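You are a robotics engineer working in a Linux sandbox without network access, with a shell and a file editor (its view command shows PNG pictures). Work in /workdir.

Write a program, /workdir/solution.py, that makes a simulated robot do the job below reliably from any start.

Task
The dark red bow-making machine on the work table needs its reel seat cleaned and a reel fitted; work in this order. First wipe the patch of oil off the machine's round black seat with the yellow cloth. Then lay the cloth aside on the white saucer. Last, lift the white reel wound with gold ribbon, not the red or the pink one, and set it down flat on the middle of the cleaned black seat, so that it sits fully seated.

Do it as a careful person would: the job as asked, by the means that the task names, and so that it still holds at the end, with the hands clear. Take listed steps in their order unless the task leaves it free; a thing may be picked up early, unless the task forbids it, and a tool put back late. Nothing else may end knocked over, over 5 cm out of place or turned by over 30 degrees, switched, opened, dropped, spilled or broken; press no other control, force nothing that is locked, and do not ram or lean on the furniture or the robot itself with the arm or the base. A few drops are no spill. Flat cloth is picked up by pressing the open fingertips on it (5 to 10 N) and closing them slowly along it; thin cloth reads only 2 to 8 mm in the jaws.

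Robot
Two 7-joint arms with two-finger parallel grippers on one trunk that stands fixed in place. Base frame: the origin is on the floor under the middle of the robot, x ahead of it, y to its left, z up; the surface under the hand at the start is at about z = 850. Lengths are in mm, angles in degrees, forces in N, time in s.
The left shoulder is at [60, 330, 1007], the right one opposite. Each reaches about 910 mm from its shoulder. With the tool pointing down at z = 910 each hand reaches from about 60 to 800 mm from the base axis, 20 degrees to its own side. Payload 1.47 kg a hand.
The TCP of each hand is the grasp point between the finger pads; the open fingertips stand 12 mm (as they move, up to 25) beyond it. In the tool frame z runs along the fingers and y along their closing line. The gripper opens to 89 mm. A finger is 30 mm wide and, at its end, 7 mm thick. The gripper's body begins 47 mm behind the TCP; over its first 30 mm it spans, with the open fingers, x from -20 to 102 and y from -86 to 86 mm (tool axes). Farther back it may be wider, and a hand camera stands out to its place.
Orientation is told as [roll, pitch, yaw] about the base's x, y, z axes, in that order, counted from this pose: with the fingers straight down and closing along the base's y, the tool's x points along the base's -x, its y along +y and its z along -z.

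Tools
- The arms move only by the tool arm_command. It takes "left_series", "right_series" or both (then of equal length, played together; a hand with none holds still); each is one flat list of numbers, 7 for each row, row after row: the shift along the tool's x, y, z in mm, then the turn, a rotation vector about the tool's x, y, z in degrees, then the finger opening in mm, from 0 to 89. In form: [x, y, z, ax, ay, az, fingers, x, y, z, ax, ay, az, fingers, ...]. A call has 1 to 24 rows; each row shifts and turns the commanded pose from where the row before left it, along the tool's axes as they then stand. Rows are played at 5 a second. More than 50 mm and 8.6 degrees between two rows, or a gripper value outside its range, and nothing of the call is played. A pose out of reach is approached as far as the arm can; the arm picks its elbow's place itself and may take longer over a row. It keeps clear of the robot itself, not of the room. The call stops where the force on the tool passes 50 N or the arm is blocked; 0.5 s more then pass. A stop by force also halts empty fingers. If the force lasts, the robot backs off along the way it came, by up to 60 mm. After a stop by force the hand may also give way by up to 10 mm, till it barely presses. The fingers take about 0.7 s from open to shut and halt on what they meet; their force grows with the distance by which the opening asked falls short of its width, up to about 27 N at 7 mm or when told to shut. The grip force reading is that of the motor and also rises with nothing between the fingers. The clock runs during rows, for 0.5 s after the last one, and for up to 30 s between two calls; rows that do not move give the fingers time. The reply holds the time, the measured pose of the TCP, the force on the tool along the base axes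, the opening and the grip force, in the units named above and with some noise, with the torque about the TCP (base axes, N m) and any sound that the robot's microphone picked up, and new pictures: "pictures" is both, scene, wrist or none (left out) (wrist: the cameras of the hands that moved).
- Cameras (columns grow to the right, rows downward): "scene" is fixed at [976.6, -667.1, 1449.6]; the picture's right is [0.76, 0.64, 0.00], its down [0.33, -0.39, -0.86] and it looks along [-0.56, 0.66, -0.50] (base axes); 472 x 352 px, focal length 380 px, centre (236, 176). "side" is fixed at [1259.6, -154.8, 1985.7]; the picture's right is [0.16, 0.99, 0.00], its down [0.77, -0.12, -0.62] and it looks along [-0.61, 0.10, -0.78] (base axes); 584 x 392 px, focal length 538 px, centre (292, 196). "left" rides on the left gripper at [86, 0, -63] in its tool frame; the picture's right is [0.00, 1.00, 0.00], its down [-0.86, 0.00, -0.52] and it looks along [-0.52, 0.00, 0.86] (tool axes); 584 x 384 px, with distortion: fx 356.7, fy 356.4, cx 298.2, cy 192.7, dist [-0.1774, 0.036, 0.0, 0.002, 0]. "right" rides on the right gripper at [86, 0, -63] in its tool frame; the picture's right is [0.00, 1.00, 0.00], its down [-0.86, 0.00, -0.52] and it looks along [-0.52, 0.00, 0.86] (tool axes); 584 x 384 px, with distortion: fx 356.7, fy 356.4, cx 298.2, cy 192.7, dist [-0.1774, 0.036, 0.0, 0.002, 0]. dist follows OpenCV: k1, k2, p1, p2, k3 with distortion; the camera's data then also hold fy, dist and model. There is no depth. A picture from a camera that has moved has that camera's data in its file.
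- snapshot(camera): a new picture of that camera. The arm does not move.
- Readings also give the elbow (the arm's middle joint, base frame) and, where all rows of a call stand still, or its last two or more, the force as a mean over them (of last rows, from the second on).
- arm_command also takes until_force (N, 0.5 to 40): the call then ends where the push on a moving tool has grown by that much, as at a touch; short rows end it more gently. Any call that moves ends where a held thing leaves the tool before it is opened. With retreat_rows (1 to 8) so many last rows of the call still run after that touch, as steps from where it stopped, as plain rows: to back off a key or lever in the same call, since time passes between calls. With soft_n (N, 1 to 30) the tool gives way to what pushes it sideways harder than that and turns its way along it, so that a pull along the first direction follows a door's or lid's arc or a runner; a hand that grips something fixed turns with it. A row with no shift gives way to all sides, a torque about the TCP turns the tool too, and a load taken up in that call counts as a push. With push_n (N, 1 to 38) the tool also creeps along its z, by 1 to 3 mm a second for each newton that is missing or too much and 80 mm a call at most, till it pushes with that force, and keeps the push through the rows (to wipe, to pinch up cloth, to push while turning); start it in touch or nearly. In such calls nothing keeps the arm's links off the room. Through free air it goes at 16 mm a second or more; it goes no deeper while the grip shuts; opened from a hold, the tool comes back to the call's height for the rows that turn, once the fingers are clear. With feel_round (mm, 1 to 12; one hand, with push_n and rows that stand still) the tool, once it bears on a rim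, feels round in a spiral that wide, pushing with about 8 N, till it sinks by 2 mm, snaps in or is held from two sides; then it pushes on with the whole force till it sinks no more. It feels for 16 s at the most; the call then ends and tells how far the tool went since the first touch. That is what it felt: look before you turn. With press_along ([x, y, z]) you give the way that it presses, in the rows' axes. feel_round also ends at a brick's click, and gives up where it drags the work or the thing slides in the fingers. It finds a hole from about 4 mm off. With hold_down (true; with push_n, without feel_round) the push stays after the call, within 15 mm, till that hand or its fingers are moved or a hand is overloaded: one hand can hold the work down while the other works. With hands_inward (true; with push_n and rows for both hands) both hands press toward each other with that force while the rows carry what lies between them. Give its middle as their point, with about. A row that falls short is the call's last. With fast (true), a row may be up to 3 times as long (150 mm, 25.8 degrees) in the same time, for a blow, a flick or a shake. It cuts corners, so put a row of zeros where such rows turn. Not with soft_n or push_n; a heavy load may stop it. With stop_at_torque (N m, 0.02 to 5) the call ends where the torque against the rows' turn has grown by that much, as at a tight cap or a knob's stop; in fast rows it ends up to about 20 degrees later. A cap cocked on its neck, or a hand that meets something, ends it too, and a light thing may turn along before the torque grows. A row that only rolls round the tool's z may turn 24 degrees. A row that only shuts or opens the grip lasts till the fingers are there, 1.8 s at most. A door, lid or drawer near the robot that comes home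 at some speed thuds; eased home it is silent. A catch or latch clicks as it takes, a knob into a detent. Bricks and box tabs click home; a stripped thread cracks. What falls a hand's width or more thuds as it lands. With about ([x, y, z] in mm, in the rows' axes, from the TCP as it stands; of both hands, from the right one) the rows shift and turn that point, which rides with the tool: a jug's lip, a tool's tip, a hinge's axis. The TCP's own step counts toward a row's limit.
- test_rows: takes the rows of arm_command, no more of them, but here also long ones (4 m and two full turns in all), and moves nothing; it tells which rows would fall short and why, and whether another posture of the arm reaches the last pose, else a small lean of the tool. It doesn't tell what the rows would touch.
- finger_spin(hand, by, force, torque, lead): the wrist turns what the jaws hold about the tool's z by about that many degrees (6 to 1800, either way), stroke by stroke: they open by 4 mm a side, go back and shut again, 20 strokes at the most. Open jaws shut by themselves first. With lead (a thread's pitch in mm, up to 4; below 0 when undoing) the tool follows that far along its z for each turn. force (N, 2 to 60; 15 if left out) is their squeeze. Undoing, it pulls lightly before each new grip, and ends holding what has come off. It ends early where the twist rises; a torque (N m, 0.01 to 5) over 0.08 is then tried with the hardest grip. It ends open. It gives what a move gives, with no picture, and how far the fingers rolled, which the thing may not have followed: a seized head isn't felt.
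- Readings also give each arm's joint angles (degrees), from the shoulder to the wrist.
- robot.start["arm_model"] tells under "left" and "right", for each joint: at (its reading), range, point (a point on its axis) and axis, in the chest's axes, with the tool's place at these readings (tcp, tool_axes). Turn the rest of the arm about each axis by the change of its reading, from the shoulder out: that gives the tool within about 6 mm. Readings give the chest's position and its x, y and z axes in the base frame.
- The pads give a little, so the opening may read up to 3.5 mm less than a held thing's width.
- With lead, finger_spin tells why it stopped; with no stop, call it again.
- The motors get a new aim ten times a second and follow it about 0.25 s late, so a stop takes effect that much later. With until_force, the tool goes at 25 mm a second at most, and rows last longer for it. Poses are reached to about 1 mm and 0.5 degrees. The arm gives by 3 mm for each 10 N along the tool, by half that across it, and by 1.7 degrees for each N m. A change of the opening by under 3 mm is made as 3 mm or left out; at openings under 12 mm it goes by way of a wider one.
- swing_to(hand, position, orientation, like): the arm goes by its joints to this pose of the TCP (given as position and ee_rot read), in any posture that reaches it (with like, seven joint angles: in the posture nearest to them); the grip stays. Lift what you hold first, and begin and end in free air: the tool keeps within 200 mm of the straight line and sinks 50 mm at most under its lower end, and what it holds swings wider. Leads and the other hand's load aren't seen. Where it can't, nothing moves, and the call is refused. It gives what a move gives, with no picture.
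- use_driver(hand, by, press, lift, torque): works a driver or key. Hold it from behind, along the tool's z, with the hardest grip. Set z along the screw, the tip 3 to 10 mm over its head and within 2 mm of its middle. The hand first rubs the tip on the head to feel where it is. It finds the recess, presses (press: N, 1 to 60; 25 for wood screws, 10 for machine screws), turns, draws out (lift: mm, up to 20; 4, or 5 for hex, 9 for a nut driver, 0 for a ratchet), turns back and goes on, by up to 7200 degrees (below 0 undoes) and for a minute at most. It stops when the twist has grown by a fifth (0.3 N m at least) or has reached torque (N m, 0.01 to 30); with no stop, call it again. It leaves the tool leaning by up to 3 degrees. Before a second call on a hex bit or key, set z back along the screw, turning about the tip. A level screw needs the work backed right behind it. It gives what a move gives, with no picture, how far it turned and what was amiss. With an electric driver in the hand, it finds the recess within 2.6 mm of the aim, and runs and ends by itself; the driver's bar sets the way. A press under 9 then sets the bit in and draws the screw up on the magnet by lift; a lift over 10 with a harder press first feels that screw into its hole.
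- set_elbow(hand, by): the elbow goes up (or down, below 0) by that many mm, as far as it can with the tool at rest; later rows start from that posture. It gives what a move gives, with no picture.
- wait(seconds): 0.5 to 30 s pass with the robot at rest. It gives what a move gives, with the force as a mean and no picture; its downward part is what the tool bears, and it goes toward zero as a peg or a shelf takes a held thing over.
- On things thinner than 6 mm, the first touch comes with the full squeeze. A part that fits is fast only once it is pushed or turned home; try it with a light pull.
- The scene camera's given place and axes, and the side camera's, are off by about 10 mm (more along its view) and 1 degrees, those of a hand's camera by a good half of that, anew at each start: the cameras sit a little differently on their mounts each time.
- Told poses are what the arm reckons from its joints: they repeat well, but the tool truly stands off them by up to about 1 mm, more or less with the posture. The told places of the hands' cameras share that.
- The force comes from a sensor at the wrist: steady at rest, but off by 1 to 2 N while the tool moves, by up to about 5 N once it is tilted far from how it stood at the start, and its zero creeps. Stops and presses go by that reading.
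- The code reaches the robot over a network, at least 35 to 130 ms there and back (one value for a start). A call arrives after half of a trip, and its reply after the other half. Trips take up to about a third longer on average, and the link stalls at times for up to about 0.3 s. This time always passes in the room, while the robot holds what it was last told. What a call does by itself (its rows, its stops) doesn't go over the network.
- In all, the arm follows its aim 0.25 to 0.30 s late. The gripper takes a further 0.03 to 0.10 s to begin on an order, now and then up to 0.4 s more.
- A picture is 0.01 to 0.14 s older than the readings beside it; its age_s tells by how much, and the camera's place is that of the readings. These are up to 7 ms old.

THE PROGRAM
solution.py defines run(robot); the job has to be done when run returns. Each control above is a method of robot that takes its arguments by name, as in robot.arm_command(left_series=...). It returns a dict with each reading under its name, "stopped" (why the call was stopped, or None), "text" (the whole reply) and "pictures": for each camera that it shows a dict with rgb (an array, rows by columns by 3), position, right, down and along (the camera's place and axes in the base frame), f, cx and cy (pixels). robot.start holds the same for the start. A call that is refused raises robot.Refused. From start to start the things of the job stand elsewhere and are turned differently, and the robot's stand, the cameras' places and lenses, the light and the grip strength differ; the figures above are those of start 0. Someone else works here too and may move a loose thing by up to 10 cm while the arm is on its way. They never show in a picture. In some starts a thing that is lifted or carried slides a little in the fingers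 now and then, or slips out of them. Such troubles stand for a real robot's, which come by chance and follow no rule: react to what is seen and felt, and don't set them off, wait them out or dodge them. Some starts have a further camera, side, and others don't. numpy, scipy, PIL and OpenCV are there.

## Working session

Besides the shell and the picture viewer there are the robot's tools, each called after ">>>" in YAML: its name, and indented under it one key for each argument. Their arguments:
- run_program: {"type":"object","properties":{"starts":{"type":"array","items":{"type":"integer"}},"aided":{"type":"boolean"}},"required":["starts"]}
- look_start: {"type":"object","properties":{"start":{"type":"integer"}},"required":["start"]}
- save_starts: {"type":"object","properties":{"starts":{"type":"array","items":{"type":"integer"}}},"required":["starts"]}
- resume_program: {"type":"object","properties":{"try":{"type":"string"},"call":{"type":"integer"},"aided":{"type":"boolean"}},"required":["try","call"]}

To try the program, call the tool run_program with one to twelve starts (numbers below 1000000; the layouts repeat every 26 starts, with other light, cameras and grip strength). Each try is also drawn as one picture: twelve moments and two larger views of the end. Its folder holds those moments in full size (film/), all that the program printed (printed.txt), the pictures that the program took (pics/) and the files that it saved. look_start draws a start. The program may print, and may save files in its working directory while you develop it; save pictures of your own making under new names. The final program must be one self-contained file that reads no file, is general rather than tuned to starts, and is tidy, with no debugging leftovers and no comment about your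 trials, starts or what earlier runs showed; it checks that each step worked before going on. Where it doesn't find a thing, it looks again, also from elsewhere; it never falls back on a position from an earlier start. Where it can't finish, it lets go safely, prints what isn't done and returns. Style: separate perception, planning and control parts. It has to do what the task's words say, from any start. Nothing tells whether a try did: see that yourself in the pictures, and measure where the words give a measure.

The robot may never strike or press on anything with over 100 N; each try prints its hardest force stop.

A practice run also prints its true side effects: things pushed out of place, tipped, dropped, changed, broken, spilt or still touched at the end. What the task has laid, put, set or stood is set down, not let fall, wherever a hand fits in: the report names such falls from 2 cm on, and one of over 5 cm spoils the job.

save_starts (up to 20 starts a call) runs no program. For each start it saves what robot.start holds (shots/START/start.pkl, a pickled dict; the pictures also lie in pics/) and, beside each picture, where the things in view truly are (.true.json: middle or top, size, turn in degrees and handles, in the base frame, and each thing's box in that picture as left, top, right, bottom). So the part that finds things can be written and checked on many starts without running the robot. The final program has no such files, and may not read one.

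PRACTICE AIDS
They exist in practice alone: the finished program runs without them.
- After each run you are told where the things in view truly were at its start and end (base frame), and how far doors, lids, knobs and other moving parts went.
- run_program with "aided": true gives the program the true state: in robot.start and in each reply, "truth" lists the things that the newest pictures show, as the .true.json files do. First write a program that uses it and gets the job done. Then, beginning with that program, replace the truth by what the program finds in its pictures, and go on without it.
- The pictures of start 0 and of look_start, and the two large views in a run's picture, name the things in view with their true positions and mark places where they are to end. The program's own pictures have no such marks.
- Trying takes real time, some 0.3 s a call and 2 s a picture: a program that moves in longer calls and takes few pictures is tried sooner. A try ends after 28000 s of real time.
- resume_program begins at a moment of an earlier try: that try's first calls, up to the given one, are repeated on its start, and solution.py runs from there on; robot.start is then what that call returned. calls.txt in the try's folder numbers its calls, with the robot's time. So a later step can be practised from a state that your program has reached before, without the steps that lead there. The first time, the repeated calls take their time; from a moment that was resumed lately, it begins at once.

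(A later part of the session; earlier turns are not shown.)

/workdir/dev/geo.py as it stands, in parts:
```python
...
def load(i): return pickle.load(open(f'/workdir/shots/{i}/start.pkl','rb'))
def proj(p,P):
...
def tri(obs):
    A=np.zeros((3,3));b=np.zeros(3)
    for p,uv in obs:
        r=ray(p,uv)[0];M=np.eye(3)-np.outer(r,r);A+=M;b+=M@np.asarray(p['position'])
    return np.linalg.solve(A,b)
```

View /workdir/v/zoom.png

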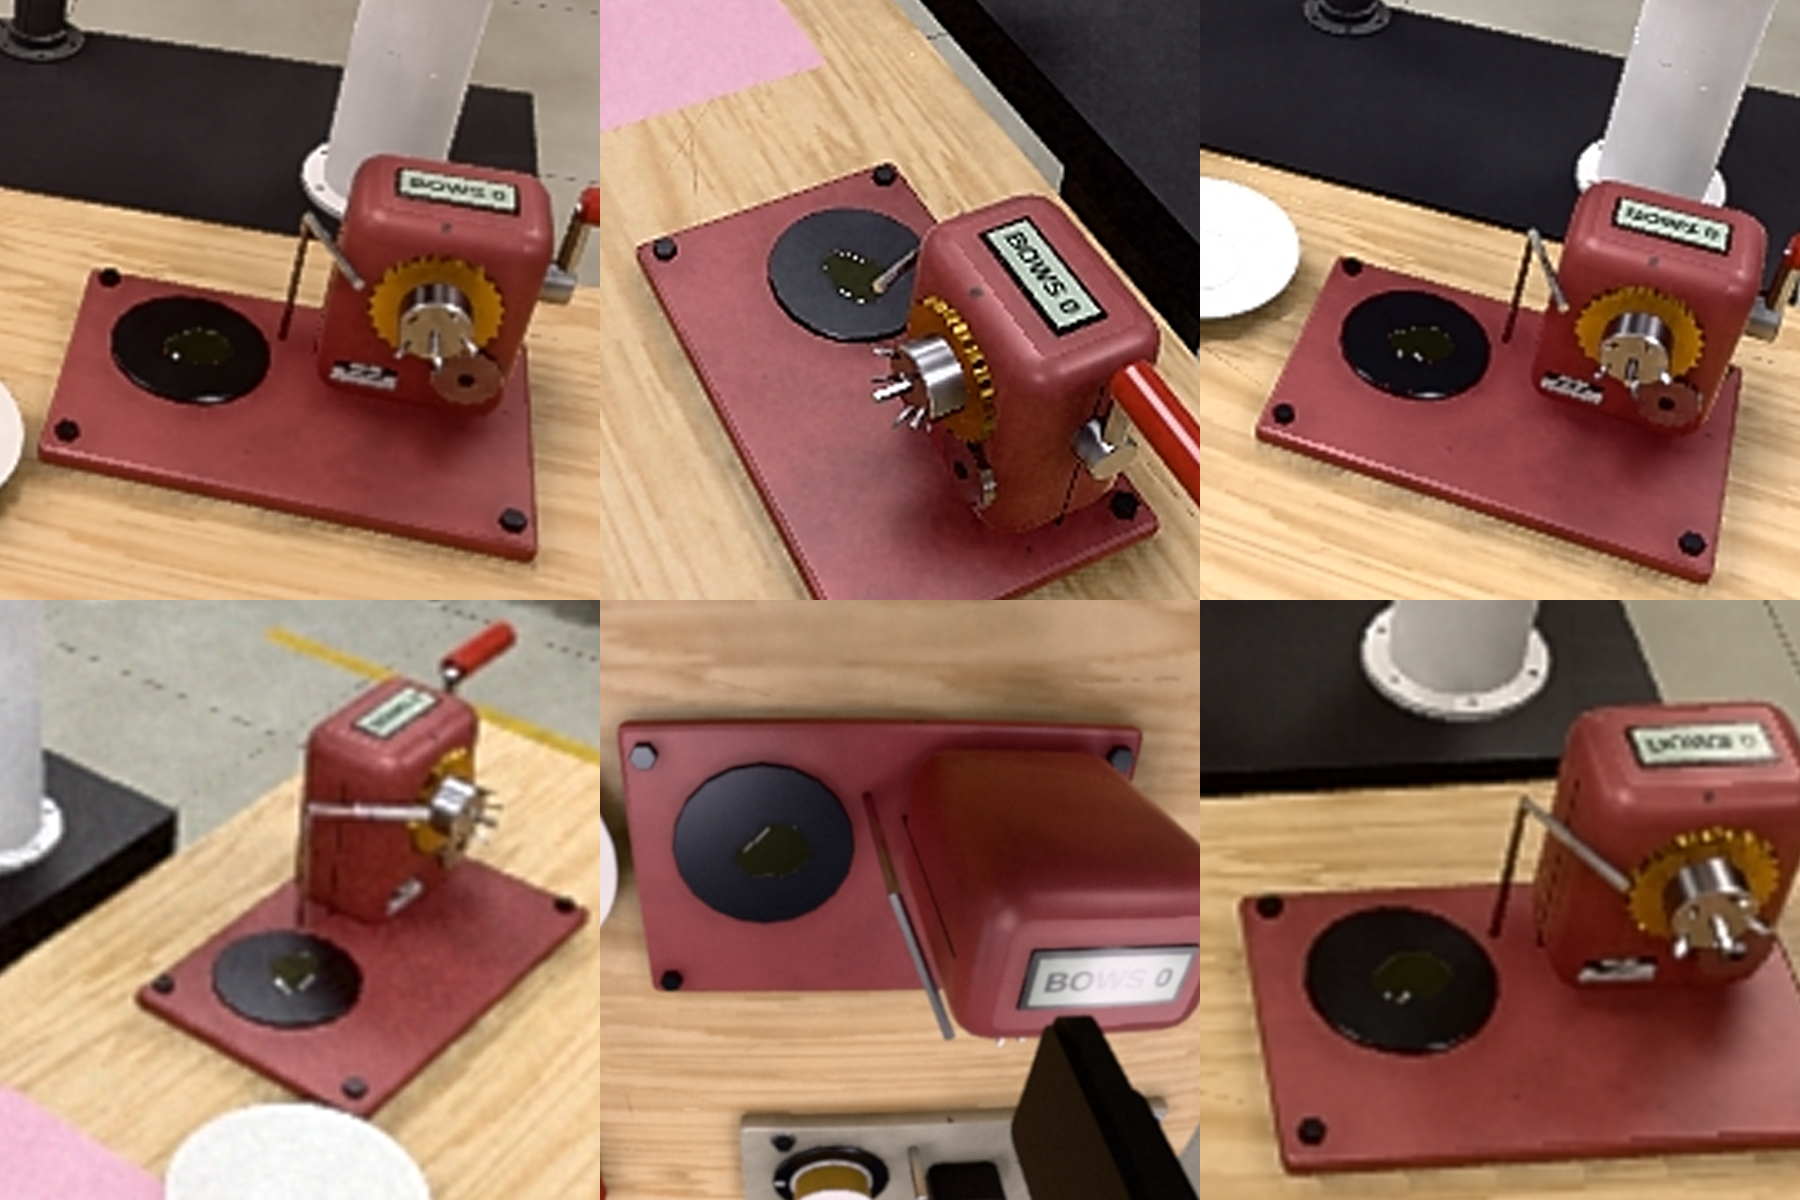

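```bash
cd /workdir; cat > dev/meas.py <<'E'
import sys; sys.path.insert(0,'dev')
from geo import *
import json,copy
views={}
for k,(i,cam) in enumerate([(1,'side'),(4,'side'),(6,'side'),(1,'scene'),(8,'left'),(10,'scene')]):
    s=load(i);p=s['pictures'][cam]
    t={t['name']:t for t in json.load(open(f'shots/{i}/pics/000_{cam}.true.json'))['things']}
    seat=np.array(t['bow maker reel seat']['top']);c=seat+[0,60,50]
    u,v=proj(p,c)[0]; w=90 if cam!='left' else 170
    if cam=='scene': w=65
    p=dict(p);p['position']=p['position']-seat
    views[k]=(p,u,v,w)
def px(k,X,Y):
    p,u,v,w=views[k];X-=600*(k%3);Y-=600*(k//3)
    return np.array([u+(X-300)*w/300,v+(Y-300)*w/300])
seatpx={0:(191,349),2:(1415,345),3:(286,978),4:(763,843),5:(1402,980)}
off={k:proj(views[k][0],[0,0,0])[0]-px(k,*seatpx[k]) for k in seatpx};print(off)
def T(d): return tri([(views[k][0],px(k,*xy)+off[k]) for k,xy in d.items()]).round(1)
print('foot',T({0:(283,337),2:(1507,341),3:(302,925),4:(867,793),5:(1494,936)}))
print('bend',T({0:(307,216),2:(1531,231),3:(308,808),4:(893,895),5:(1523,799)}))
print('tip',T({0:(360,288),2:(1564,308),3:(428,815),4:(949,1038),5:(1630,890)}))
print('oil',T({0:(197,347),2:(1421,343),3:(293,972),4:(772,850),5:(1412,976)}))
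print('bolt1',T({0:(109,276),2:(1352,266),3:(161,984),4:(643,756),5:(1268,905)}))
print('bolt2',T({0:(67,429),2:(1283,413),3:(354,1087),4:(672,980),5:(1311,1131)}))
print('disp corner',T({0:(398,168),2:(1620,194),3:(352,726),4:(1030,948),5:(1626,727)}))
print('housing front-left bottom',T({0:(325,385),2:(1533,395),3:(375,922),5:(1550,983)}))
print('housing front-left top',T({0:(362,202),2:(1580,226),3:(378,752),4:(968,1022),5:(1585,790)}))
E
python3 dev/meas.py
```

```text
{0: array([-0.75237736, -1.74908022]), 2: array([-5.48832013, -4.82647124]), 3: array([-10.14385623,   4.70718376]), 4: array([8.45168736, 3.6227398 ]), 5: array([-7.08761953, -1.60132466])}
foot [-29.3  55.3  -1.4]
bend [-30.6  53.3  95.1]
tip [ 41.9  85.5 104.5]
oil [1.9 4.1 4.5]
bolt1 [-54.7 -61.8   3. ]
bolt2 [ 97.3 -60.7   4. ]
disp corner [-34.   97.3 136.1]
housing front-left bottom [13.4 80.3  4.4]
housing front-left top [  1.3  77.9 134. ]
```

```bash
cd /workdir; cat > dev/lib0.py <<'E'
import numpy as np, cv2, pickle, time
from scipy.spatial.transform import Rotation as Rot
R0=np.diag([-1.,1,-1])
def Rrpy(rpy): return Rot.from_euler('xyz',rpy,degrees=True).as_matrix()@R0
def rpy_of(R): return Rot.from_matrix(R@R0).as_euler('xyz',degrees=True)
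def Rz(a): return Rot.from_euler('z',a,degrees=True).as_matrix()
def ori(yaw,tilt=0):
    return Rz(yaw)@Rot.from_euler('y',-tilt,degrees=True).as_matrix()@R0
class Bot:
    def __init__(s,robot):
        s.r=robot; s.last=robot.start; s.grip={h:robot.start[h+'_finger_gap'] for h in('left','right')}; s.log=[]; s.truth={}
        s.upd(robot.start)
    def upd(s,rep):
        for t in rep.get('truth',[]) if not isinstance(rep.get('truth'),dict) else rep['truth'].get('things',[]): s.truth[t['name']]=t
    def pose(s,h): return np.array(s.last[h+'_position']),Rrpy(s.last[h+'_ee_rot'])
    def show(s,h,tag=''):
        l=s.last
        print(tag,'t',l['time_s'],h,l[h+'_position'],l[h+'_ee_rot'],'F',l[h+'_force'],'gap',l[h+'_finger_gap'],l[h+'_grasp_force'],'q',l[h+'_joint angles'],'stop',l['stopped'],flush=True)
    def rows(s,h,way,step=45,astep=8):
        p,R=s.pose(h); out=[]
        for w in way:
            P,Q=np.array(w[0],float),(w[1] if len(w)>1 and w[1] is not None else R)
            g=w[2] if len(w)>2 else s.grip[h]
            rv=Rot.from_matrix(R.T@Q).as_rotvec(degrees=True)
            n=int(max(1,np.ceil(np.linalg.norm(P-p)/step),np.ceil(np.linalg.norm(rv)/astep)))
            d=(P-p)/n
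            for i in range(n):
                out.append(list(R.T@d)+list(rv/n)+[min(89,g)]); R=R@Rot.from_rotvec(rv/n,degrees=True).as_matrix()
            p=P; s.grip[h]=g
        return out
    def cmd(s,h,rows,**k):
        for i in range(0,len(rows),24):
            s.last=s.r.arm_command(**{h+'_series':[float(x) for r in rows[i:i+24] for x in r]},**k); s.upd(s.last)
            if s.last['stopped']: break
        return s.last
    def go(s,h,way,step=45,astep=8,tag='go',**k):
        s.cmd(h,s.rows(h,way,step,astep),**k); s.show(h,tag); return s.last
    def snap(s,c,name=None):
        r=s.r.snapshot(camera=c); s.upd(r); p=r['pictures'][c]
        s.log.append(dict(name=name,cam=c,pic=p,state={k:v for k,v in s.last.items() if k!='pictures'},truth=r.get('truth')))
        return p
    def save(s,f='log.pkl'): pickle.dump(s.log,open(f,'wb'))
E
cat > dev/e1.py <<'E'
def run(robot):
    b=Bot(robot); print(type(robot.start.get('truth')), list(b.truth))
    seat=np.array(b.truth['bow maker reel seat']['top']); reel=np.array(b.truth['ribbon reel']['centre'])
    r=robot.snapshot(camera='left'); print(r.keys(), r['text'])
    b.go('right',[([400,-300,1100],ori(0))])
    b.go('left',[(seat+[0,0,200],ori(0))]); b.snap('left','seat0')
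    b.go('left',[(seat+[0,0,200],ori(90))]); b.snap('left','seat90'); b.snap('side'); b.snap('scene')
    b.go('left',[(seat+[0,-20,120],ori(90))]); b.snap('left','seat90low'); b.snap('side'); b.snap('scene')
    b.go('left',[(seat+[0,-60,120],ori(90,25))]); b.snap('left','seat90tilt')
    b.go('left',[(seat+[0,-40,220],ori(90,0))])
    b.go('left',[(seat+[0,0,220],ori(170,0))]); b.snap('left','seat170')
    b.go('left',[(seat+[50,0,220],ori(90,0)),(reel+[-120,0,150],ori(0,0))]); b.snap('left','reel0')
    b.go('left',[(reel+[-60,0,100],ori(0,25))]); b.snap('left','reel25'); b.snap('side'); b.snap('scene')
    for t in (0,10,15,20,30,40):
        rows=b.rows('left',[(reel,ori(0,t))],400,90)
        r=robot.test_rows(left_series=[float(x) for q in rows for x in q]); print(t,{k:v for k,v in r.items() if k!='pictures'})
    b.go('left',[([500,150,1100],ori(0,0))])
    b.go('left',[([450,50,1050],ori(-20,0))])
    b.snap('right','other')
    b.save()
E
cat dev/lib0.py dev/e1.py > solution.py
```

```text
(no output)
```

>>> run_program:
  starts: [1]
  aided: true

```text
start 1: the program ran to its end; ended at 24 s after 32 calls; force stops 0; side effects: none; picture: runs/003_start1/film.png
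truly, at the start (base frame, mm): polishing cloth middle [443.0, -312.0, 851.0], its own corners [[347.0, -227.0, 852.0], [356.0, -403.0, 851.0], [534.0, -395.0, 851.0], [524.0, -218.0, 851.0]], 100% lying open; saucer middle [583.0, 48.0, 860.0], turned -155.0 degrees; ribbon reel middle [780.0, 255.0, 886.0], turned -90.0 degrees; bow maker reel seat top [460.0, 205.0, 870.0], turned 90.0 degrees; tissue paper middle [480.0, -80.0, 850.0], its own corners [[380.0, 20.0, 850.0], [380.0, -180.0, 851.0], [580.0, -180.0, 850.0], [580.0, 20.0, 850.0]], 100% lying open; bow maker crank middle [440.0, 422.0, 989.0], turned to -0.0 degrees (shut 0.0, open 360.0); foam pad middle [620.0, -290.0, 858.0]; foam pad middle [620.0, -370.0, 858.0]; packing island bows drawer middle [448.0, 250.0, 723.0], slid to 0.0 (shut 0.0, open 320.0)
truly, at the end (base frame, mm): polishing cloth middle [443.0, -312.0, 851.0], its own corners [[347.0, -227.0, 852.0], [356.0, -403.0, 851.0], [534.0, -395.0, 851.0], [524.0, -218.0, 851.0]], 100% lying open; saucer middle [583.0, 48.0, 860.0], turned -155.0 degrees; ribbon reel middle [780.0, 255.0, 886.0], turned -90.0 degrees; bow maker reel seat top [460.0, 205.0, 870.0], turned 90.0 degrees; tissue paper middle [480.0, -80.0, 850.0], its own corners [[380.0, 20.0, 850.0], [380.0, -180.0, 851.0], [580.0, -180.0, 850.0], [580.0, 20.0, 850.0]], 100% lying open; display ring middle [375.0, -480.0, 855.0], turned -90.0 degrees; display bangle middle [450.0, -485.0, 858.0], turned -90.0 degrees; foam pad middle [620.0, -290.0, 858.0]; foam pad middle [620.0, -370.0, 858.0]; wedding sweet middle [420.0, -560.0, 861.0], turned -90.0 degrees; wedding sweet middle [375.0, -560.0, 861.0], turned -90.0 degrees; wedding sweet middle [465.0, -560.0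, 861.0], turned -90.0 degrees; watch cushion middle [620.0, -460.0, 863.0]; trinket tray middle [420.0, -570.0, 862.0], turned -90.0 degrees; bow maker crank middle [440.0, 422.0, 989.0], turned to -0.0 degrees (shut 0.0, open 360.0); gift box lid middle [780.0, -10.0, 860.0], turned 90.0 degrees
truly, parts that move: bow maker crank turns from 0 (shut) to 360 (open) degrees: -0 at the start, -0 to -0 on the way, -0 at the end; packing island bows drawer slides from 0 (shut) to 320 (open) mm: 0 at the start, 0 to 0 on the way, 0 at the end; packing island cords drawer slides from 0 (shut) to 320 (open) mm: 0 at the start, 0 to 0 on the way, 0 at the end; ribbon winder reel table turns from 0 (shut) to 360 (open) degrees: -0 at the start, -0 to -0 on the way, -0 at the end; ribbon winder crank turns from 0 (shut) to 360 (open) degrees: 0 at the start, 0 to 0 on the way, 0 at the end
p': [460.0, 205.0, 870.0], 'size': [80.0, 80.0], 'yaw': 90.0}, {'name': 'ribbon winder reel table', 'centre': [780.0, 255.0, 870.0], 'moves': 'turns', 'axis': [0.0, 0.0, -1.0], 'pivot': [780.0, 255.0, 870.0], 'now': -0.0, 'shut_open': [0.0, 360.0]}, {'name': 'ribbon winder crank', 'centre': [780.0, 468.0, 949.0], 'handles': [[780.0, 510.0, 1001.0]], 'moves': 'turns', 'axis': [0.0, 0.0, -1.0], 'pivot': [780.0, 460.0, 950.0], 'now': 0.0, 'shut_open': [0.0, 360.0]}, {'name': 'gift box lid', 'centre': [780.0, -10.0, 860.0], 'size': [118.0, 118.0, 20.0], 'yaw': 90.0, 'tilt': 0, 'foot_top_z': [850.0, 870.0]}, {'name': 'display ring', 'centre': [375.0, -480.0, 855.0], 'size': [24.0, 24.0, 6.0], 'yaw': -90.0, 'tilt': 0, 'foot_top_z': [852.0, 858.0]}, {'name': 'display bangle', 'centre': [450.0, -485.0, 858.0], 'size': [74.0, 74.0, 14.0], 'yaw': -90.0, 'tilt': 0, 'foot_top_z': [851.0, 865.0]}, {'name':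 'ribbon reel', 'centre': [1000.0, 350.0, 864.0], 'size': [68.0, 68.0, 28.0], 'yaw': -53.0, 'tilt': 0, 'foot_top_z': [850.0, 878.0]}, {'name': 'bow maker crank', 'centre': [440.0, 422.0, 989.0], 'handles': [[440.0, 437.0, 1005.0]], 'moves': 'turns', 'axis': [0.0, 1.0, 0.0], 'pivot': [440.0, 395.0, 950.0], 'now': -0.0, 'shut_open': [0.0, 360.0]}, {'name': 'foam pad', 'centre': [620.0, -290.0, 858.0], 'corners': [[646.0, -316.0, 861.0], [646.0, -264.0, 861.0], [594.0, -264.0, 861.0], [594.0, -316.0, 861.0]], 'top_z': 866.0}, {'name': 'foam pad', 'centre': [620.0, -370.0, 858.0], 'corners': [[646.0, -396.0, 861.0], [646.0, -344.0, 861.0], [594.0, -344.0, 861.0], [594.0, -396.0, 861.0]], 'top_z': 866.0}, {'name': 'tissue paper', 'centre': [480.0, -80.0, 850.0], 'corners': [[580.0, -180.0, 850.0], [580.0, 20.0, 850.0], [380.0, 20.0, 850.0], [380.0, -180.0, 851.0]], 'top_z': 851.0, 'own_corners': [[380.0, 20.0, 850.0], [380.0, -180.0, 851.0], [580.0, -180.0, 850.0], [580.0, 20.0, 850.0]], 'lies_open': 1.0}, {'name': 'wedding sweet', 'centre': [420.0, -560.0, 861.0], 'size': [24.0, 16.0, 16.0], 'yaw': -90.0, 'tilt': 0, 'foot_top_z': [853.0, 869.0]}, {'name': 'wedding sweet', 'centre': [375.0, -560.0, 861.0], 'size': [24.0, 16.0, 16.0], 'yaw': -90.0, 'tilt': 0, 'foot_top_z': [853.0, 869.0]}]}
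go t 23.1 left [499.3, 149.3, 1101.5] [0.1, -0.3, -0.1] F [-0.2, -0.2, 0.4] gap 88.8 0.1 q [24.6, -0.5, -2.2, 95.5, -0.2, 84.8, -157.7] stop None
go t 24.3 left [450.0, 49.4, 1050.1] [0.1, 0.2, -19.8] F [0.1, 0.1, 0.2] gap 88.8 0.1 q [30.9, 0.4, 4.8, 102.8, -0.1, 77.1, -164.0] stop None
```

```bash
cd /workdir; ls runs/003_start1 runs/003_start1/pics; cut -c1-330 runs/003_start1/printed.txt; cat runs/003_start1/calls.txt | cut -c1-200 | head -8
```

```text
runs/003_start1:
calls.txt
film
film.png
log.pkl
pics
printed.txt
solution.py

runs/003_start1/pics:
000_left.json
000_left.png
000_right.json
000_right.png
000_scene.json
000_scene.png
000_side.json
000_side.png
001_left.json
001_left.png
004_left.json
004_left.png
007_left.json
007_left.png
008_side.json
008_side.png
009_scene.json
009_scene.png
011_left.json
011_left.png
012_side.json
012_side.png
013_scene.json
013_scene.png
015_left.json
015_left.png
019_left.json
019_left.png
022_left.json
022_left.png
024_left.json
024_left.png
025_side.json
025_side.png
026_scene.json
026_scene.png
035_right.json
035_right.png
<class 'list'> ['polishing cloth', 'saucer', 'ribbon reel', 'bow maker reel seat', 'tissue paper', 'bow maker crank', 'foam pad', 'packing island bows drawer']
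dict_keys(['stopped', 'text', 'taken', 'truth', 'pictures']) taken
go t 2.5 right [400.1, -299.6, 1100.4] [0.0, 0.0, 0.0] F [0.1, -0.4, -0.4] gap 88.8 0.1 q [33.3, -28.4, -20.8, 119.8, -9.7, 87.1, -164.6] stop None
go t 4.0 left [460.5, 205.4, 1070.1] [0.0, 0.1, 0.0] F [-0.1, -0.2, 0.0] gap 88.8 0.0 q [67.9, -16.8, -43.6, 111.9, -11.6, 80.7, -152.5] stop None
go t 7.0 left [460.2, 205.2, 1070.1] [0.1, 0.0, 90.2] F [0.1, -0.1, -0.1] gap 88.8 0.0 q [55.6, -14.2, -33.5, 112.2, -7.9, 80.0, -65.5] stop None
go t 8.2 left [459.4, 184.8, 990.2] [-0.3, -0.3, 90.0] F [0.0, 0.0, 0.0] gap 88.8 0.0 q [55.3, -11.4, -32.8, 123.3, -7.1, 66.3, -64.2] stop None
go t 9.7 left [460.3, 145.1, 990.4] [-0.3, -24.5, 90.2] F [0.2, 0.0, 0.3] gap 88.8 0.1 q [59.4, 4.4, -24.9, 108.8, -18.5, 81.9, -50.5] stop None
go t 11.1 left [460.5, 164.7, 1090.0] [0.2, 0.0, 89.6] F [0.1, 0.0, 0.0] gap 88.8 0.0 q [54.3, -9.8, -28.7, 105.9, -4.7, 82.9, -63.9] stop None
go t 13.9 left [459.9, 205.2, 1089.0] [-0.2, -0.1, 170.4] F [0.1, -0.1, -0.1] gap 88.8 0.1 q [45.8, -12.6, -24.8, 108.9, -5.5, 82.8, 12.6] stop None
go t 19.3 left [660.2, 254.2, 1037.1] [-0.2, 0.0, -0.2] F [0.3, 0.2, 0.1] gap 88.8 0.0 q [13.4, 27.4, -9.1, 69.0, 4.3, 84.0, -175.4] stop None
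go t 20.9 left [720.5, 255.1, 985.7] [0.3, -25.1, -0.2] F [0.0, -0.2, 0.1] gap 88.8 0.0 q [15.7, 20.7, -9.8, 96.5, 0.2, 38.2, -173.0] stop None
0 {'stopped': None, 'text': 'left hand would fall short: row 1 (row 1: joint 7 at its end (1 is at the shoulder); short by 9.0 mm and 2.0 degrees; no clear posture reaches the last pose from here; it does with the tool turned by [0.0, -15.0, 0.0] degrees about the base axes)', 'left hand would fall short': 'row 1 (row 1: joint 7
10 {'stopped': None, 'text': 'every row is in reach', 'every row is in reach': '', 'truth': [{'name': 'polishing cloth', 'centre': [443.0, -312.0, 851.0], 'corners': [[534.0, -395.0, 851.0], [524.0, -218.0, 851.0], [347.0, -227.0, 852.0], [356.0, -403.0, 851.0]], 'top_z': 852.0, 'own_corners': [[347.0, -227.0, 852.0], [356.0, -4
15 {'stopped': None, 'text': 'every row is in reach', 'every row is in reach': '', 'truth': [{'name': 'polishing cloth', 'centre': [443.0, -312.0, 851.0], 'corners': [[534.0, -395.0, 851.0], [524.0, -218.0, 851.0], [347.0, -227.0, 852.0], [356.0, -403.0, 851.0]], 'top_z': 852.0, 'own_corners': [[347.0, -227.0, 852.0], [356.0, -4
20 {'stopped': None, 'text': 'every row is in reach', 'every row is in reach': '', 'truth': [{'name': 'polishing cloth', 'centre': [443.0, -312.0, 851.0], 'corners': [[534.0, -395.0, 851.0], [524.0, -218.0, 851.0], [347.0, -227.0, 852.0], [356.0, -403.0, 851.0]], 'top_z': 852.0, 'own_corners': [[347.0, -227.0, 852.0], [356.0, -4
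30 {'stopped': None, 'text': 'every row is in reach', 'every row is in reach': '', 'truth': [{'name': 'polishing cloth', 'centre': [443.0, -312.0, 851.0], 'corners': [[534.0, -395.0, 851.0], [524.0, -218.0, 851.0], [347.0, -227.0, 852.0], [356.0, -403.0, 851.0]], 'top_z': 852.0, 'own_corners': [[347.0, -227.0, 852.0], [356.0, -4
40 {'stopped': None, 'text': 'every row is in reach', 'every row is in reach': '', 'truth': [{'name': 'polishing cloth', 'centre': [443.0, -312.0, 851.0], 'corners': [[534.0, -395.0, 851.0], [524.0, -218.0, 851.0], [347.0, -227.0, 852.0], [356.0, -403.0, 851.0]], 'top_z': 852.0, 'own_corners': [[347.0, -227.0, 852.0], [356.0, -4
go t 23.1 left [499.3, 149.3, 1101.5] [0.1, -0.3, -0.1] F [-0.2, -0.2, 0.4] gap 88.8 0.1 q [24.6, -0.5, -2.2, 95.5, -0.2, 84.8, -157.7] stop None
go t 24.3 left [450.0, 49.4, 1050.1] [0.1, 0.2, -19.8] F [0.1, 0.1, 0.2] gap 88.8 0.1 q [30.9, 0.4, 4.8, 102.8, -0.1, 77.1, -164.0] stop None
1 0.1 s snapshot
2 2.5 s arm_command
3 4.0 s arm_command
4 4.0 s snapshot
5 7.0 s arm_command
6 7.1 s snapshot
7 7.1 s snapshot
8 7.2 s snapshot
```

View /workdir/runs/003_start1/film.png

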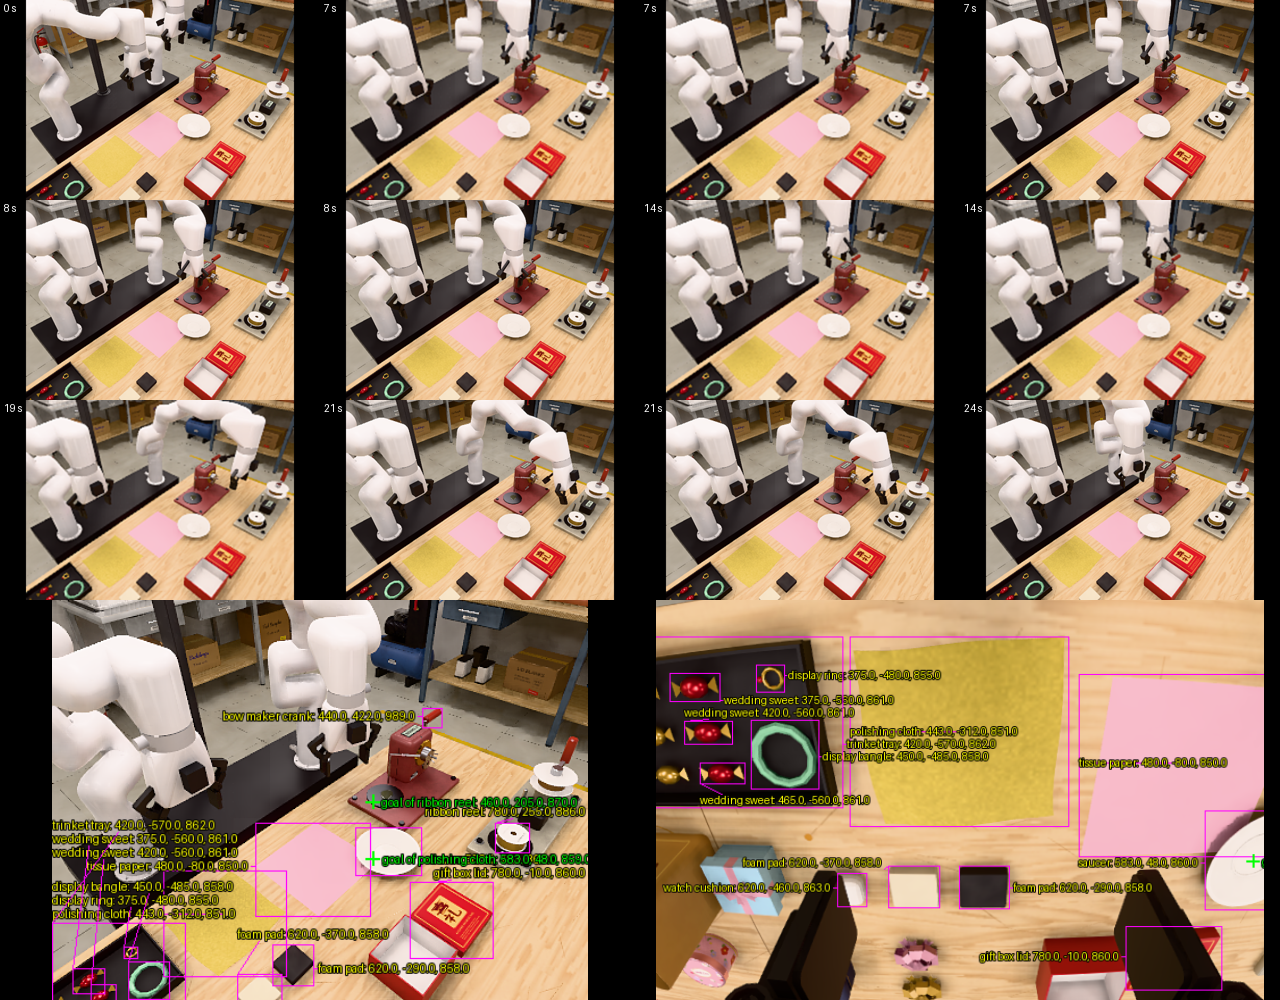

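```bash
cd /workdir; cat > dev/sheet.py <<'E'
import sys,cv2,numpy as np,os
out=sys.argv[1]; ncol=int(sys.argv[2]); W=int(sys.argv[3]); H=int(W*384/584)
ims=[]
for f in sys.argv[4:]:
    im=cv2.imread(f); s=min(W/im.shape[1],H/im.shape[0]); im=cv2.resize(im,None,fx=s,fy=s,interpolation=cv2.INTER_AREA if s<1 else cv2.INTER_CUBIC)
    c=np.zeros((H,W,3),np.uint8); c[:min(H,im.shape[0]),:min(W,im.shape[1])]=im[:H,:W]
    cv2.putText(c,os.path.basename(f)[:-4],(3,14),0,0.5,(0,255,0),1); ims.append(c)
while len(ims)%ncol: ims.append(ims[0]*0)
cv2.imwrite(out,np.vstack([np.hstack(ims[k:k+ncol]) for k in range(0,len(ims),ncol)]))
E
P=runs/003_start1/pics; python3 dev/sheet.py v/a.png 3 584 $P/{004_left,007_left,011_left,015_left,019_left,012_side,022_left,024_left,025_side}.png
```

```text
(no output)
```

View /workdir/v/a.png

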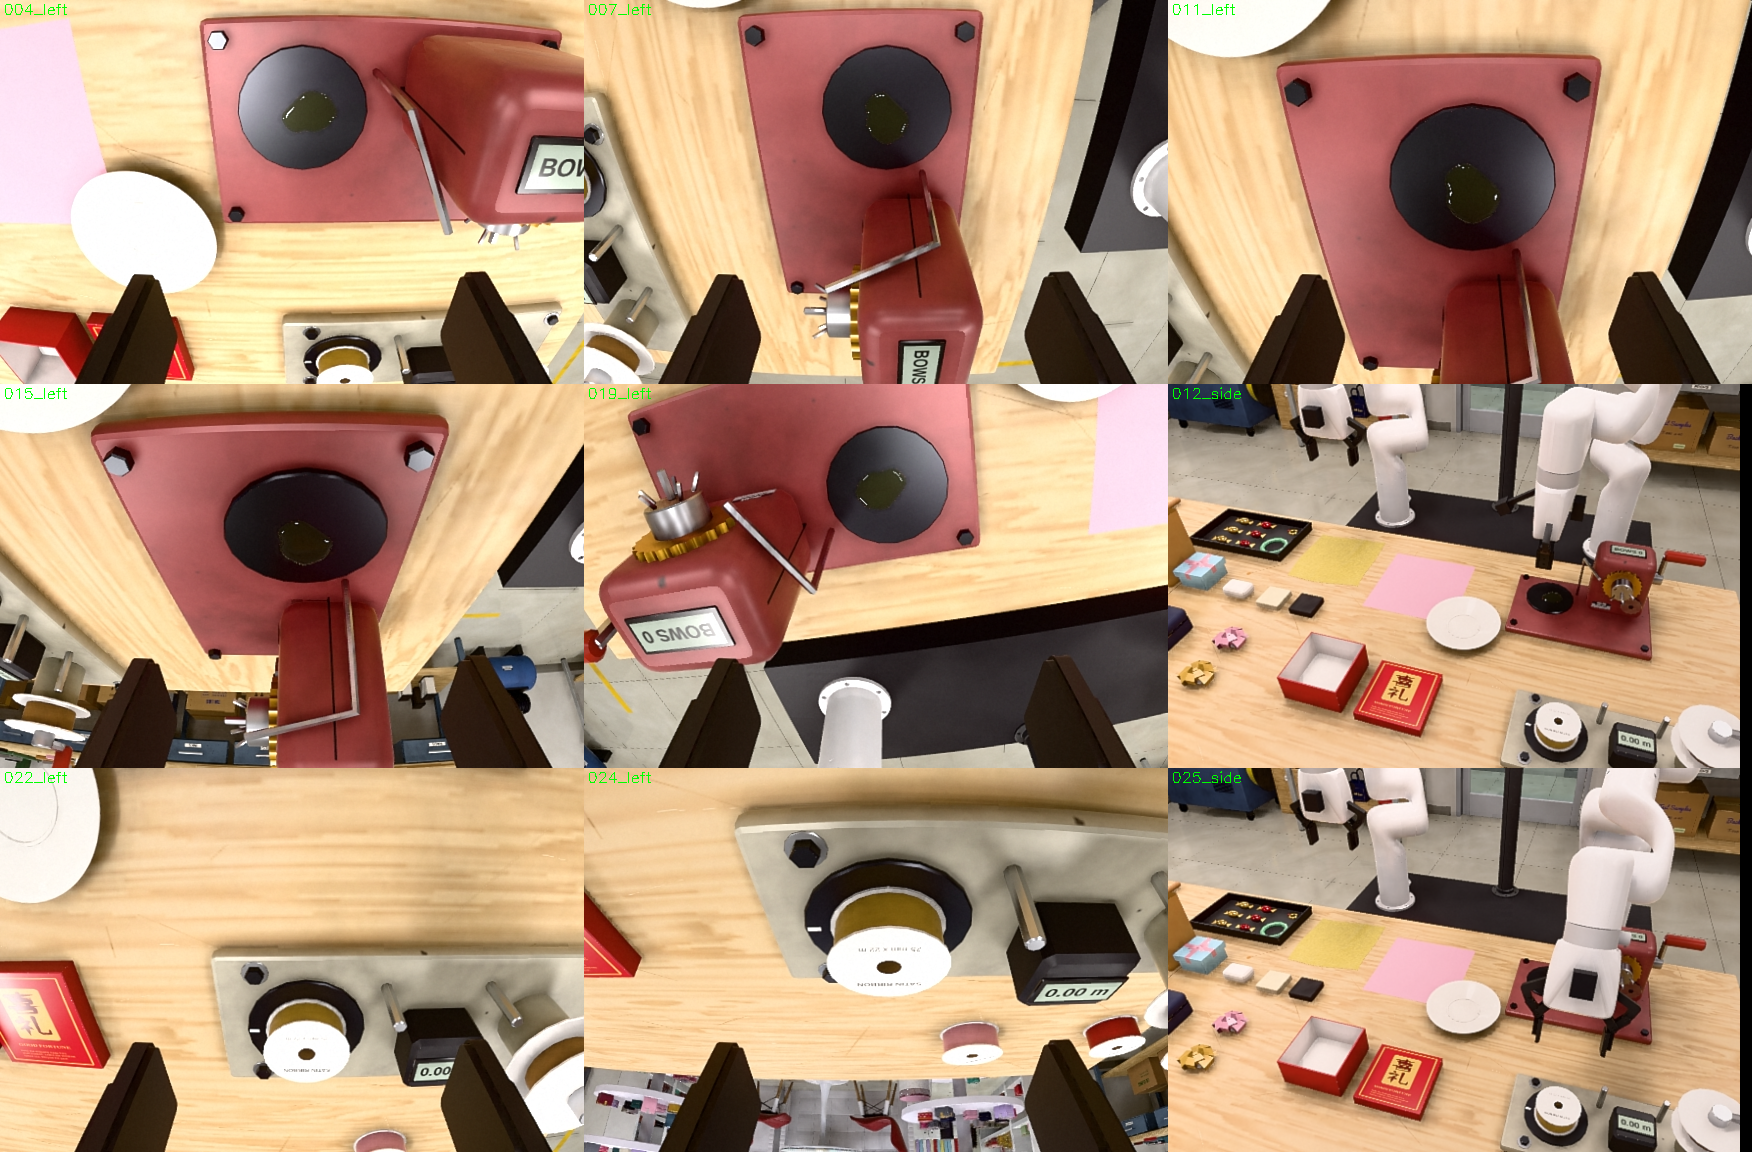

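```bash
cd /workdir; cat > dev/e2.py <<'E'
def run(robot):
    b=Bot(robot)
    seat=np.array(b.truth['bow maker reel seat']['top']); cl=np.array(b.truth['polishing cloth']['centre']); sa=np.array(b.truth['saucer']['centre'])
    def cloth(tag):
        b.snap('side',tag); t=b.truth['polishing cloth']; print(tag,{k:t[k] for k in t if k in('centre','own_corners','top_z','lies_open')})
    b.go('left',[([380,430,1200],ori(30))])
    b.go('right',[([420,-200,1100],ori(-90)),([440,-280,1080],ori(-180)),(cl+[0,0,200],ori(-270))]); b.snap('right','cloth')
    b.go('right',[(cl+[0,0,35],ori(90))])
    b.go('right',[(cl+[0,0,0],ori(90))],step=5,until_force=4,tag='touch')
    rows=[[0,0,0,0,0,0,89]]*3+[[0,0,0,0,0,0,g] for g in np.linspace(83,0,15)]+[[0,0,0,0,0,0,0]]*2
    b.cmd('right',rows,push_n=7); b.grip['right']=0; b.show('right','pinch'); print(b.last['text'][:600])
    b.snap('right','pinched'); cloth('pinched')
    p,R=b.pose('right')
    b.go('right',[(p+[0,0,60],ori(90))],step=15); b.snap('right'); cloth('l60')
    b.go('right',[(p+[0,0,180],ori(90))],step=25); b.snap('right'); cloth('l180')
    b.go('right',[(seat+[0,-30,170],ori(90))],step=30); b.snap('right'); cloth('over')
    b.go('right',[(seat+[0,0,50],ori(90))],step=20); b.snap('right'); cloth('low')
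    b.go('right',[(seat+[0,0,10],ori(90))],step=5,until_force=4,tag='touch'); b.snap('right'); cloth('touch')
    p,R=b.pose('right'); z=p[2]
    way=[([seat[0]+x,seat[1]+y,z],) for x,y in [(0,0),(0,0),(18,0),(18,12),(-18,12),(-18,0),(18,0),(18,-10),(-18,-10),(0,0)]]
    b.go('right',way,step=10,push_n=8,tag='wipe'); print(b.last['text'][:600]); b.snap('right'); cloth('wiped')
    p,R=b.pose('right')
    b.go('right',[(p+[0,-10,170],ori(90))],step=25); cloth('up')
    b.go('right',[([450,-150,1050],ori(90))],step=30); cloth('away')
    b.go('left',[(seat+[0,0,200],ori(90))]); b.snap('left','after')
    b.go('left',[([380,430,1200],ori(30))])
    b.go('right',[(sa+[0,0,180],ori(90))],step=30); cloth('oversaucer')
    b.go('right',[(sa+[0,0,50],ori(90))],step=15); cloth('lowsaucer'); b.snap('right')
    b.go('right',[(sa+[0,0,10],ori(90))],step=5,until_force=2,tag='touch'); cloth('touchsaucer')
    p,R=b.pose('right')
    b.go('right',[(p+[0,0,5],ori(90),0),(p+[0,0,5],ori(90),20),(p+[0,0,5],ori(90),40)]); cloth('open')
    b.go('right',[(p+[0,0,170],ori(90))],step=25); cloth('left'); b.snap('right')
    b.save()
E
cat dev/lib0.py dev/e2.py > solution.py
```

```text
(no output)
```

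>>> run_program:
  starts: [1]
  aided: true

```text
start 1: the program ran to its end; ended at 60 s after 46 calls; force stops 0; side effects: none; picture: runs/004_start1/film.png
truly, at the start (base frame, mm): polishing cloth middle [443.0, -312.0, 851.0], its own corners [[347.0, -227.0, 852.0], [356.0, -403.0, 851.0], [534.0, -395.0, 851.0], [524.0, -218.0, 851.0]], 100% lying open; saucer middle [583.0, 48.0, 860.0], turned -155.0 degrees; ribbon reel middle [780.0, 255.0, 886.0], turned -90.0 degrees; bow maker reel seat top [460.0, 205.0, 870.0], turned 90.0 degrees; tissue paper middle [480.0, -80.0, 850.0], its own corners [[380.0, 20.0, 850.0], [380.0, -180.0, 851.0], [580.0, -180.0, 850.0], [580.0, 20.0, 850.0]], 100% lying open; bow maker crank middle [440.0, 422.0, 989.0], turned to -0.0 degrees (shut 0.0, open 360.0); foam pad middle [620.0, -290.0, 858.0]; foam pad middle [620.0, -370.0, 858.0]; packing island bows drawer middle [448.0, 250.0, 723.0], slid to 0.0 (shut 0.0, open 320.0)
truly, at the end (base frame, mm): polishing cloth middle [583.0, 52.0, 869.0], its own corners [[530.0, 112.0, 873.0], [538.0, -15.0, 871.0], [611.0, 14.0, 857.0], [592.0, 122.0, 873.0]], 35% lying open; saucer middle [583.0, 48.0, 860.0], turned -155.0 degrees; ribbon reel middle [780.0, 255.0, 886.0], turned -90.0 degrees; bow maker reel seat top [460.0, 205.0, 870.0], turned 90.0 degrees; bow maker crank middle [440.0, 422.0, 989.0], turned to -0.0 degrees (shut 0.0, open 360.0); tissue paper middle [480.0, -80.0, 850.0], its own corners [[380.0, 20.0, 850.0], [380.0, -180.0, 851.0], [580.0, -180.0, 850.0], [580.0, 20.0, 850.0]], 100% lying open; gift box lid middle [780.0, -10.0, 860.0], turned 90.0 degrees; gift box middle [780.0, -150.0, 878.0], turned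 90.0 degrees; ribbon winder reel table middle [780.0, 255.0, 870.0], turned to -0.0 degrees (shut 0.0, open 360.0); foam pad middle [620.0, -290.0, 858.0]
truly, parts that move: bow maker crank turns from 0 (shut) to 360 (open) degrees: -0 at the start, -0 to -0 on the way, -0 at the end; packing island bows drawer slides from 0 (shut) to 320 (open) mm: 0 at the start, 0 to 0 on the way, 0 at the end; packing island cords drawer slides from 0 (shut) to 320 (open) mm: 0 at the start, 0 to 0 on the way, 0 at the end; ribbon winder reel table turns from 0 (shut) to 360 (open) degrees: -0 at the start, -0 to -0 on the way, -0 at the end; ribbon winder crank turns from 0 (shut) to 360 (open) degrees: 0 at the start, 0 to 0 on the way, 0 at the end
481.0, 161.0, 953.0], [466.0, 270.0, 962.0]], 'lies_open': 0.23}
go t 44.5 right [450.9, -150.3, 1049.5] [0.3, -0.2, 90.0] F [0.1, 0.1, 0.2] gap 2.4 21.8 q [8.5, -9.7, 14.7, 113.4, 2.9, 76.2, 112.2] stop None
away {'centre': [449.0, -149.0, 1010.0], 'top_z': 1050.0, 'own_corners': [[406.0, -89.0, 980.0], [425.0, -216.0, 965.0], [468.0, -180.0, 961.0], [457.0, -75.0, 974.0]], 'lies_open': 0.23}
go t 47.5 left [460.2, 207.1, 1070.6] [0.0, 0.1, 90.0] F [0.1, -0.1, 0.1] gap 88.8 0.1 q [48.0, -13.4, -27.2, 112.3, -6.1, 79.7, -67.5] stop None
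go t 49.8 left [379.9, 429.3, 1201.1] [0.0, -0.2, 29.7] F [0.4, -0.2, 0.0] gap 88.8 0.1 q [53.9, -36.3, -41.0, 97.7, -24.4, 109.4, -140.0] stop None
go t 52.0 right [583.2, 48.1, 1041.5] [-0.2, 0.0, 90.1] F [0.2, 0.2, 0.4] gap 2.4 21.9 q [27.2, 41.3, 18.7, 47.1, -12.3, 92.8, 130.7] stop None
oversaucer {'centre': [582.0, 49.0, 1002.0], 'top_z': 1042.0, 'own_corners': [[537.0, 101.0, 968.0], [553.0, -19.0, 959.0], [609.0, 18.0, 955.0], [584.0, 123.0, 965.0]], 'lies_open': 0.24}
go t 54.4 right [583.3, 48.3, 908.7] [-0.2, -0.1, 90.1] F [0.1, 0.1, 0.3] gap 2.4 21.9 q [22.7, 39.4, 19.9, 72.9, -13.4, 69.7, 132.8] stop None
lowsaucer {'centre': [584.0, 53.0, 878.0], 'top_z': 911.0, 'own_corners': [[534.0, 119.0, 873.0], [547.0, -21.0, 871.0], [612.0, 15.0, 857.0], [586.0, 123.0, 874.0]], 'lies_open': 0.29}
touch t 56.5 right [583.2, 49.0, 884.0] [-0.2, 0.0, 90.1] F [-0.1, 0.0, 1.6] gap 2.4 22.1 q [22.9, 40.5, 19.2, 75.2, -13.6, 66.4, 133.1] stop stopped in row 8 (right hand): the force on the tool changed by as much as was asked; the commanded pose now lies on the row's line, as far along as the tool got
touchsaucer {'centre': [585.0, 52.0, 867.0], 'top_z': 888.0, 'own_corners': [[531.0, 110.0, 874.0], [543.0, -13.0, 871.0], [609.0, 13.0, 857.0], [592.0, 122.0, 874.0]], 'lies_open': 0.32}
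go t 58.4 right [582.9, 47.9, 888.5] [0.5, -0.1, 89.6] F [0.3, -0.3, -0.2] gap 39.2 0.1 q [22.8, 40.7, 19.2, 74.0, -13.0, 67.9, 133.1] stop None
open {'centre': [584.0, 52.0, 869.0], 'top_z': 890.0, 'own_corners': [[530.0, 112.0, 873.0], [539.0, -16.0, 872.0], [611.0, 14.0, 857.0], [592.0, 122.0, 873.0]], 'lies_open': 0.35}
go t 60.4 right [582.5, 50.2, 1053.6] [-0.1, 0.1, 90.1] F [0.0, -0.2, -0.2] gap 39.2 0.1 q [29.0, 43.8, 17.6, 40.4, -12.3, 96.9, 130.2] stop None
left {'centre': [583.0, 52.0, 869.0], 'top_z': 891.0, 'own_corners': [[530.0, 112.0, 873.0], [538.0, -15.0, 871.0], [611.0, 14.0, 857.0], [592.0, 122.0, 873.0]], 'lies_open': 0.35}
```

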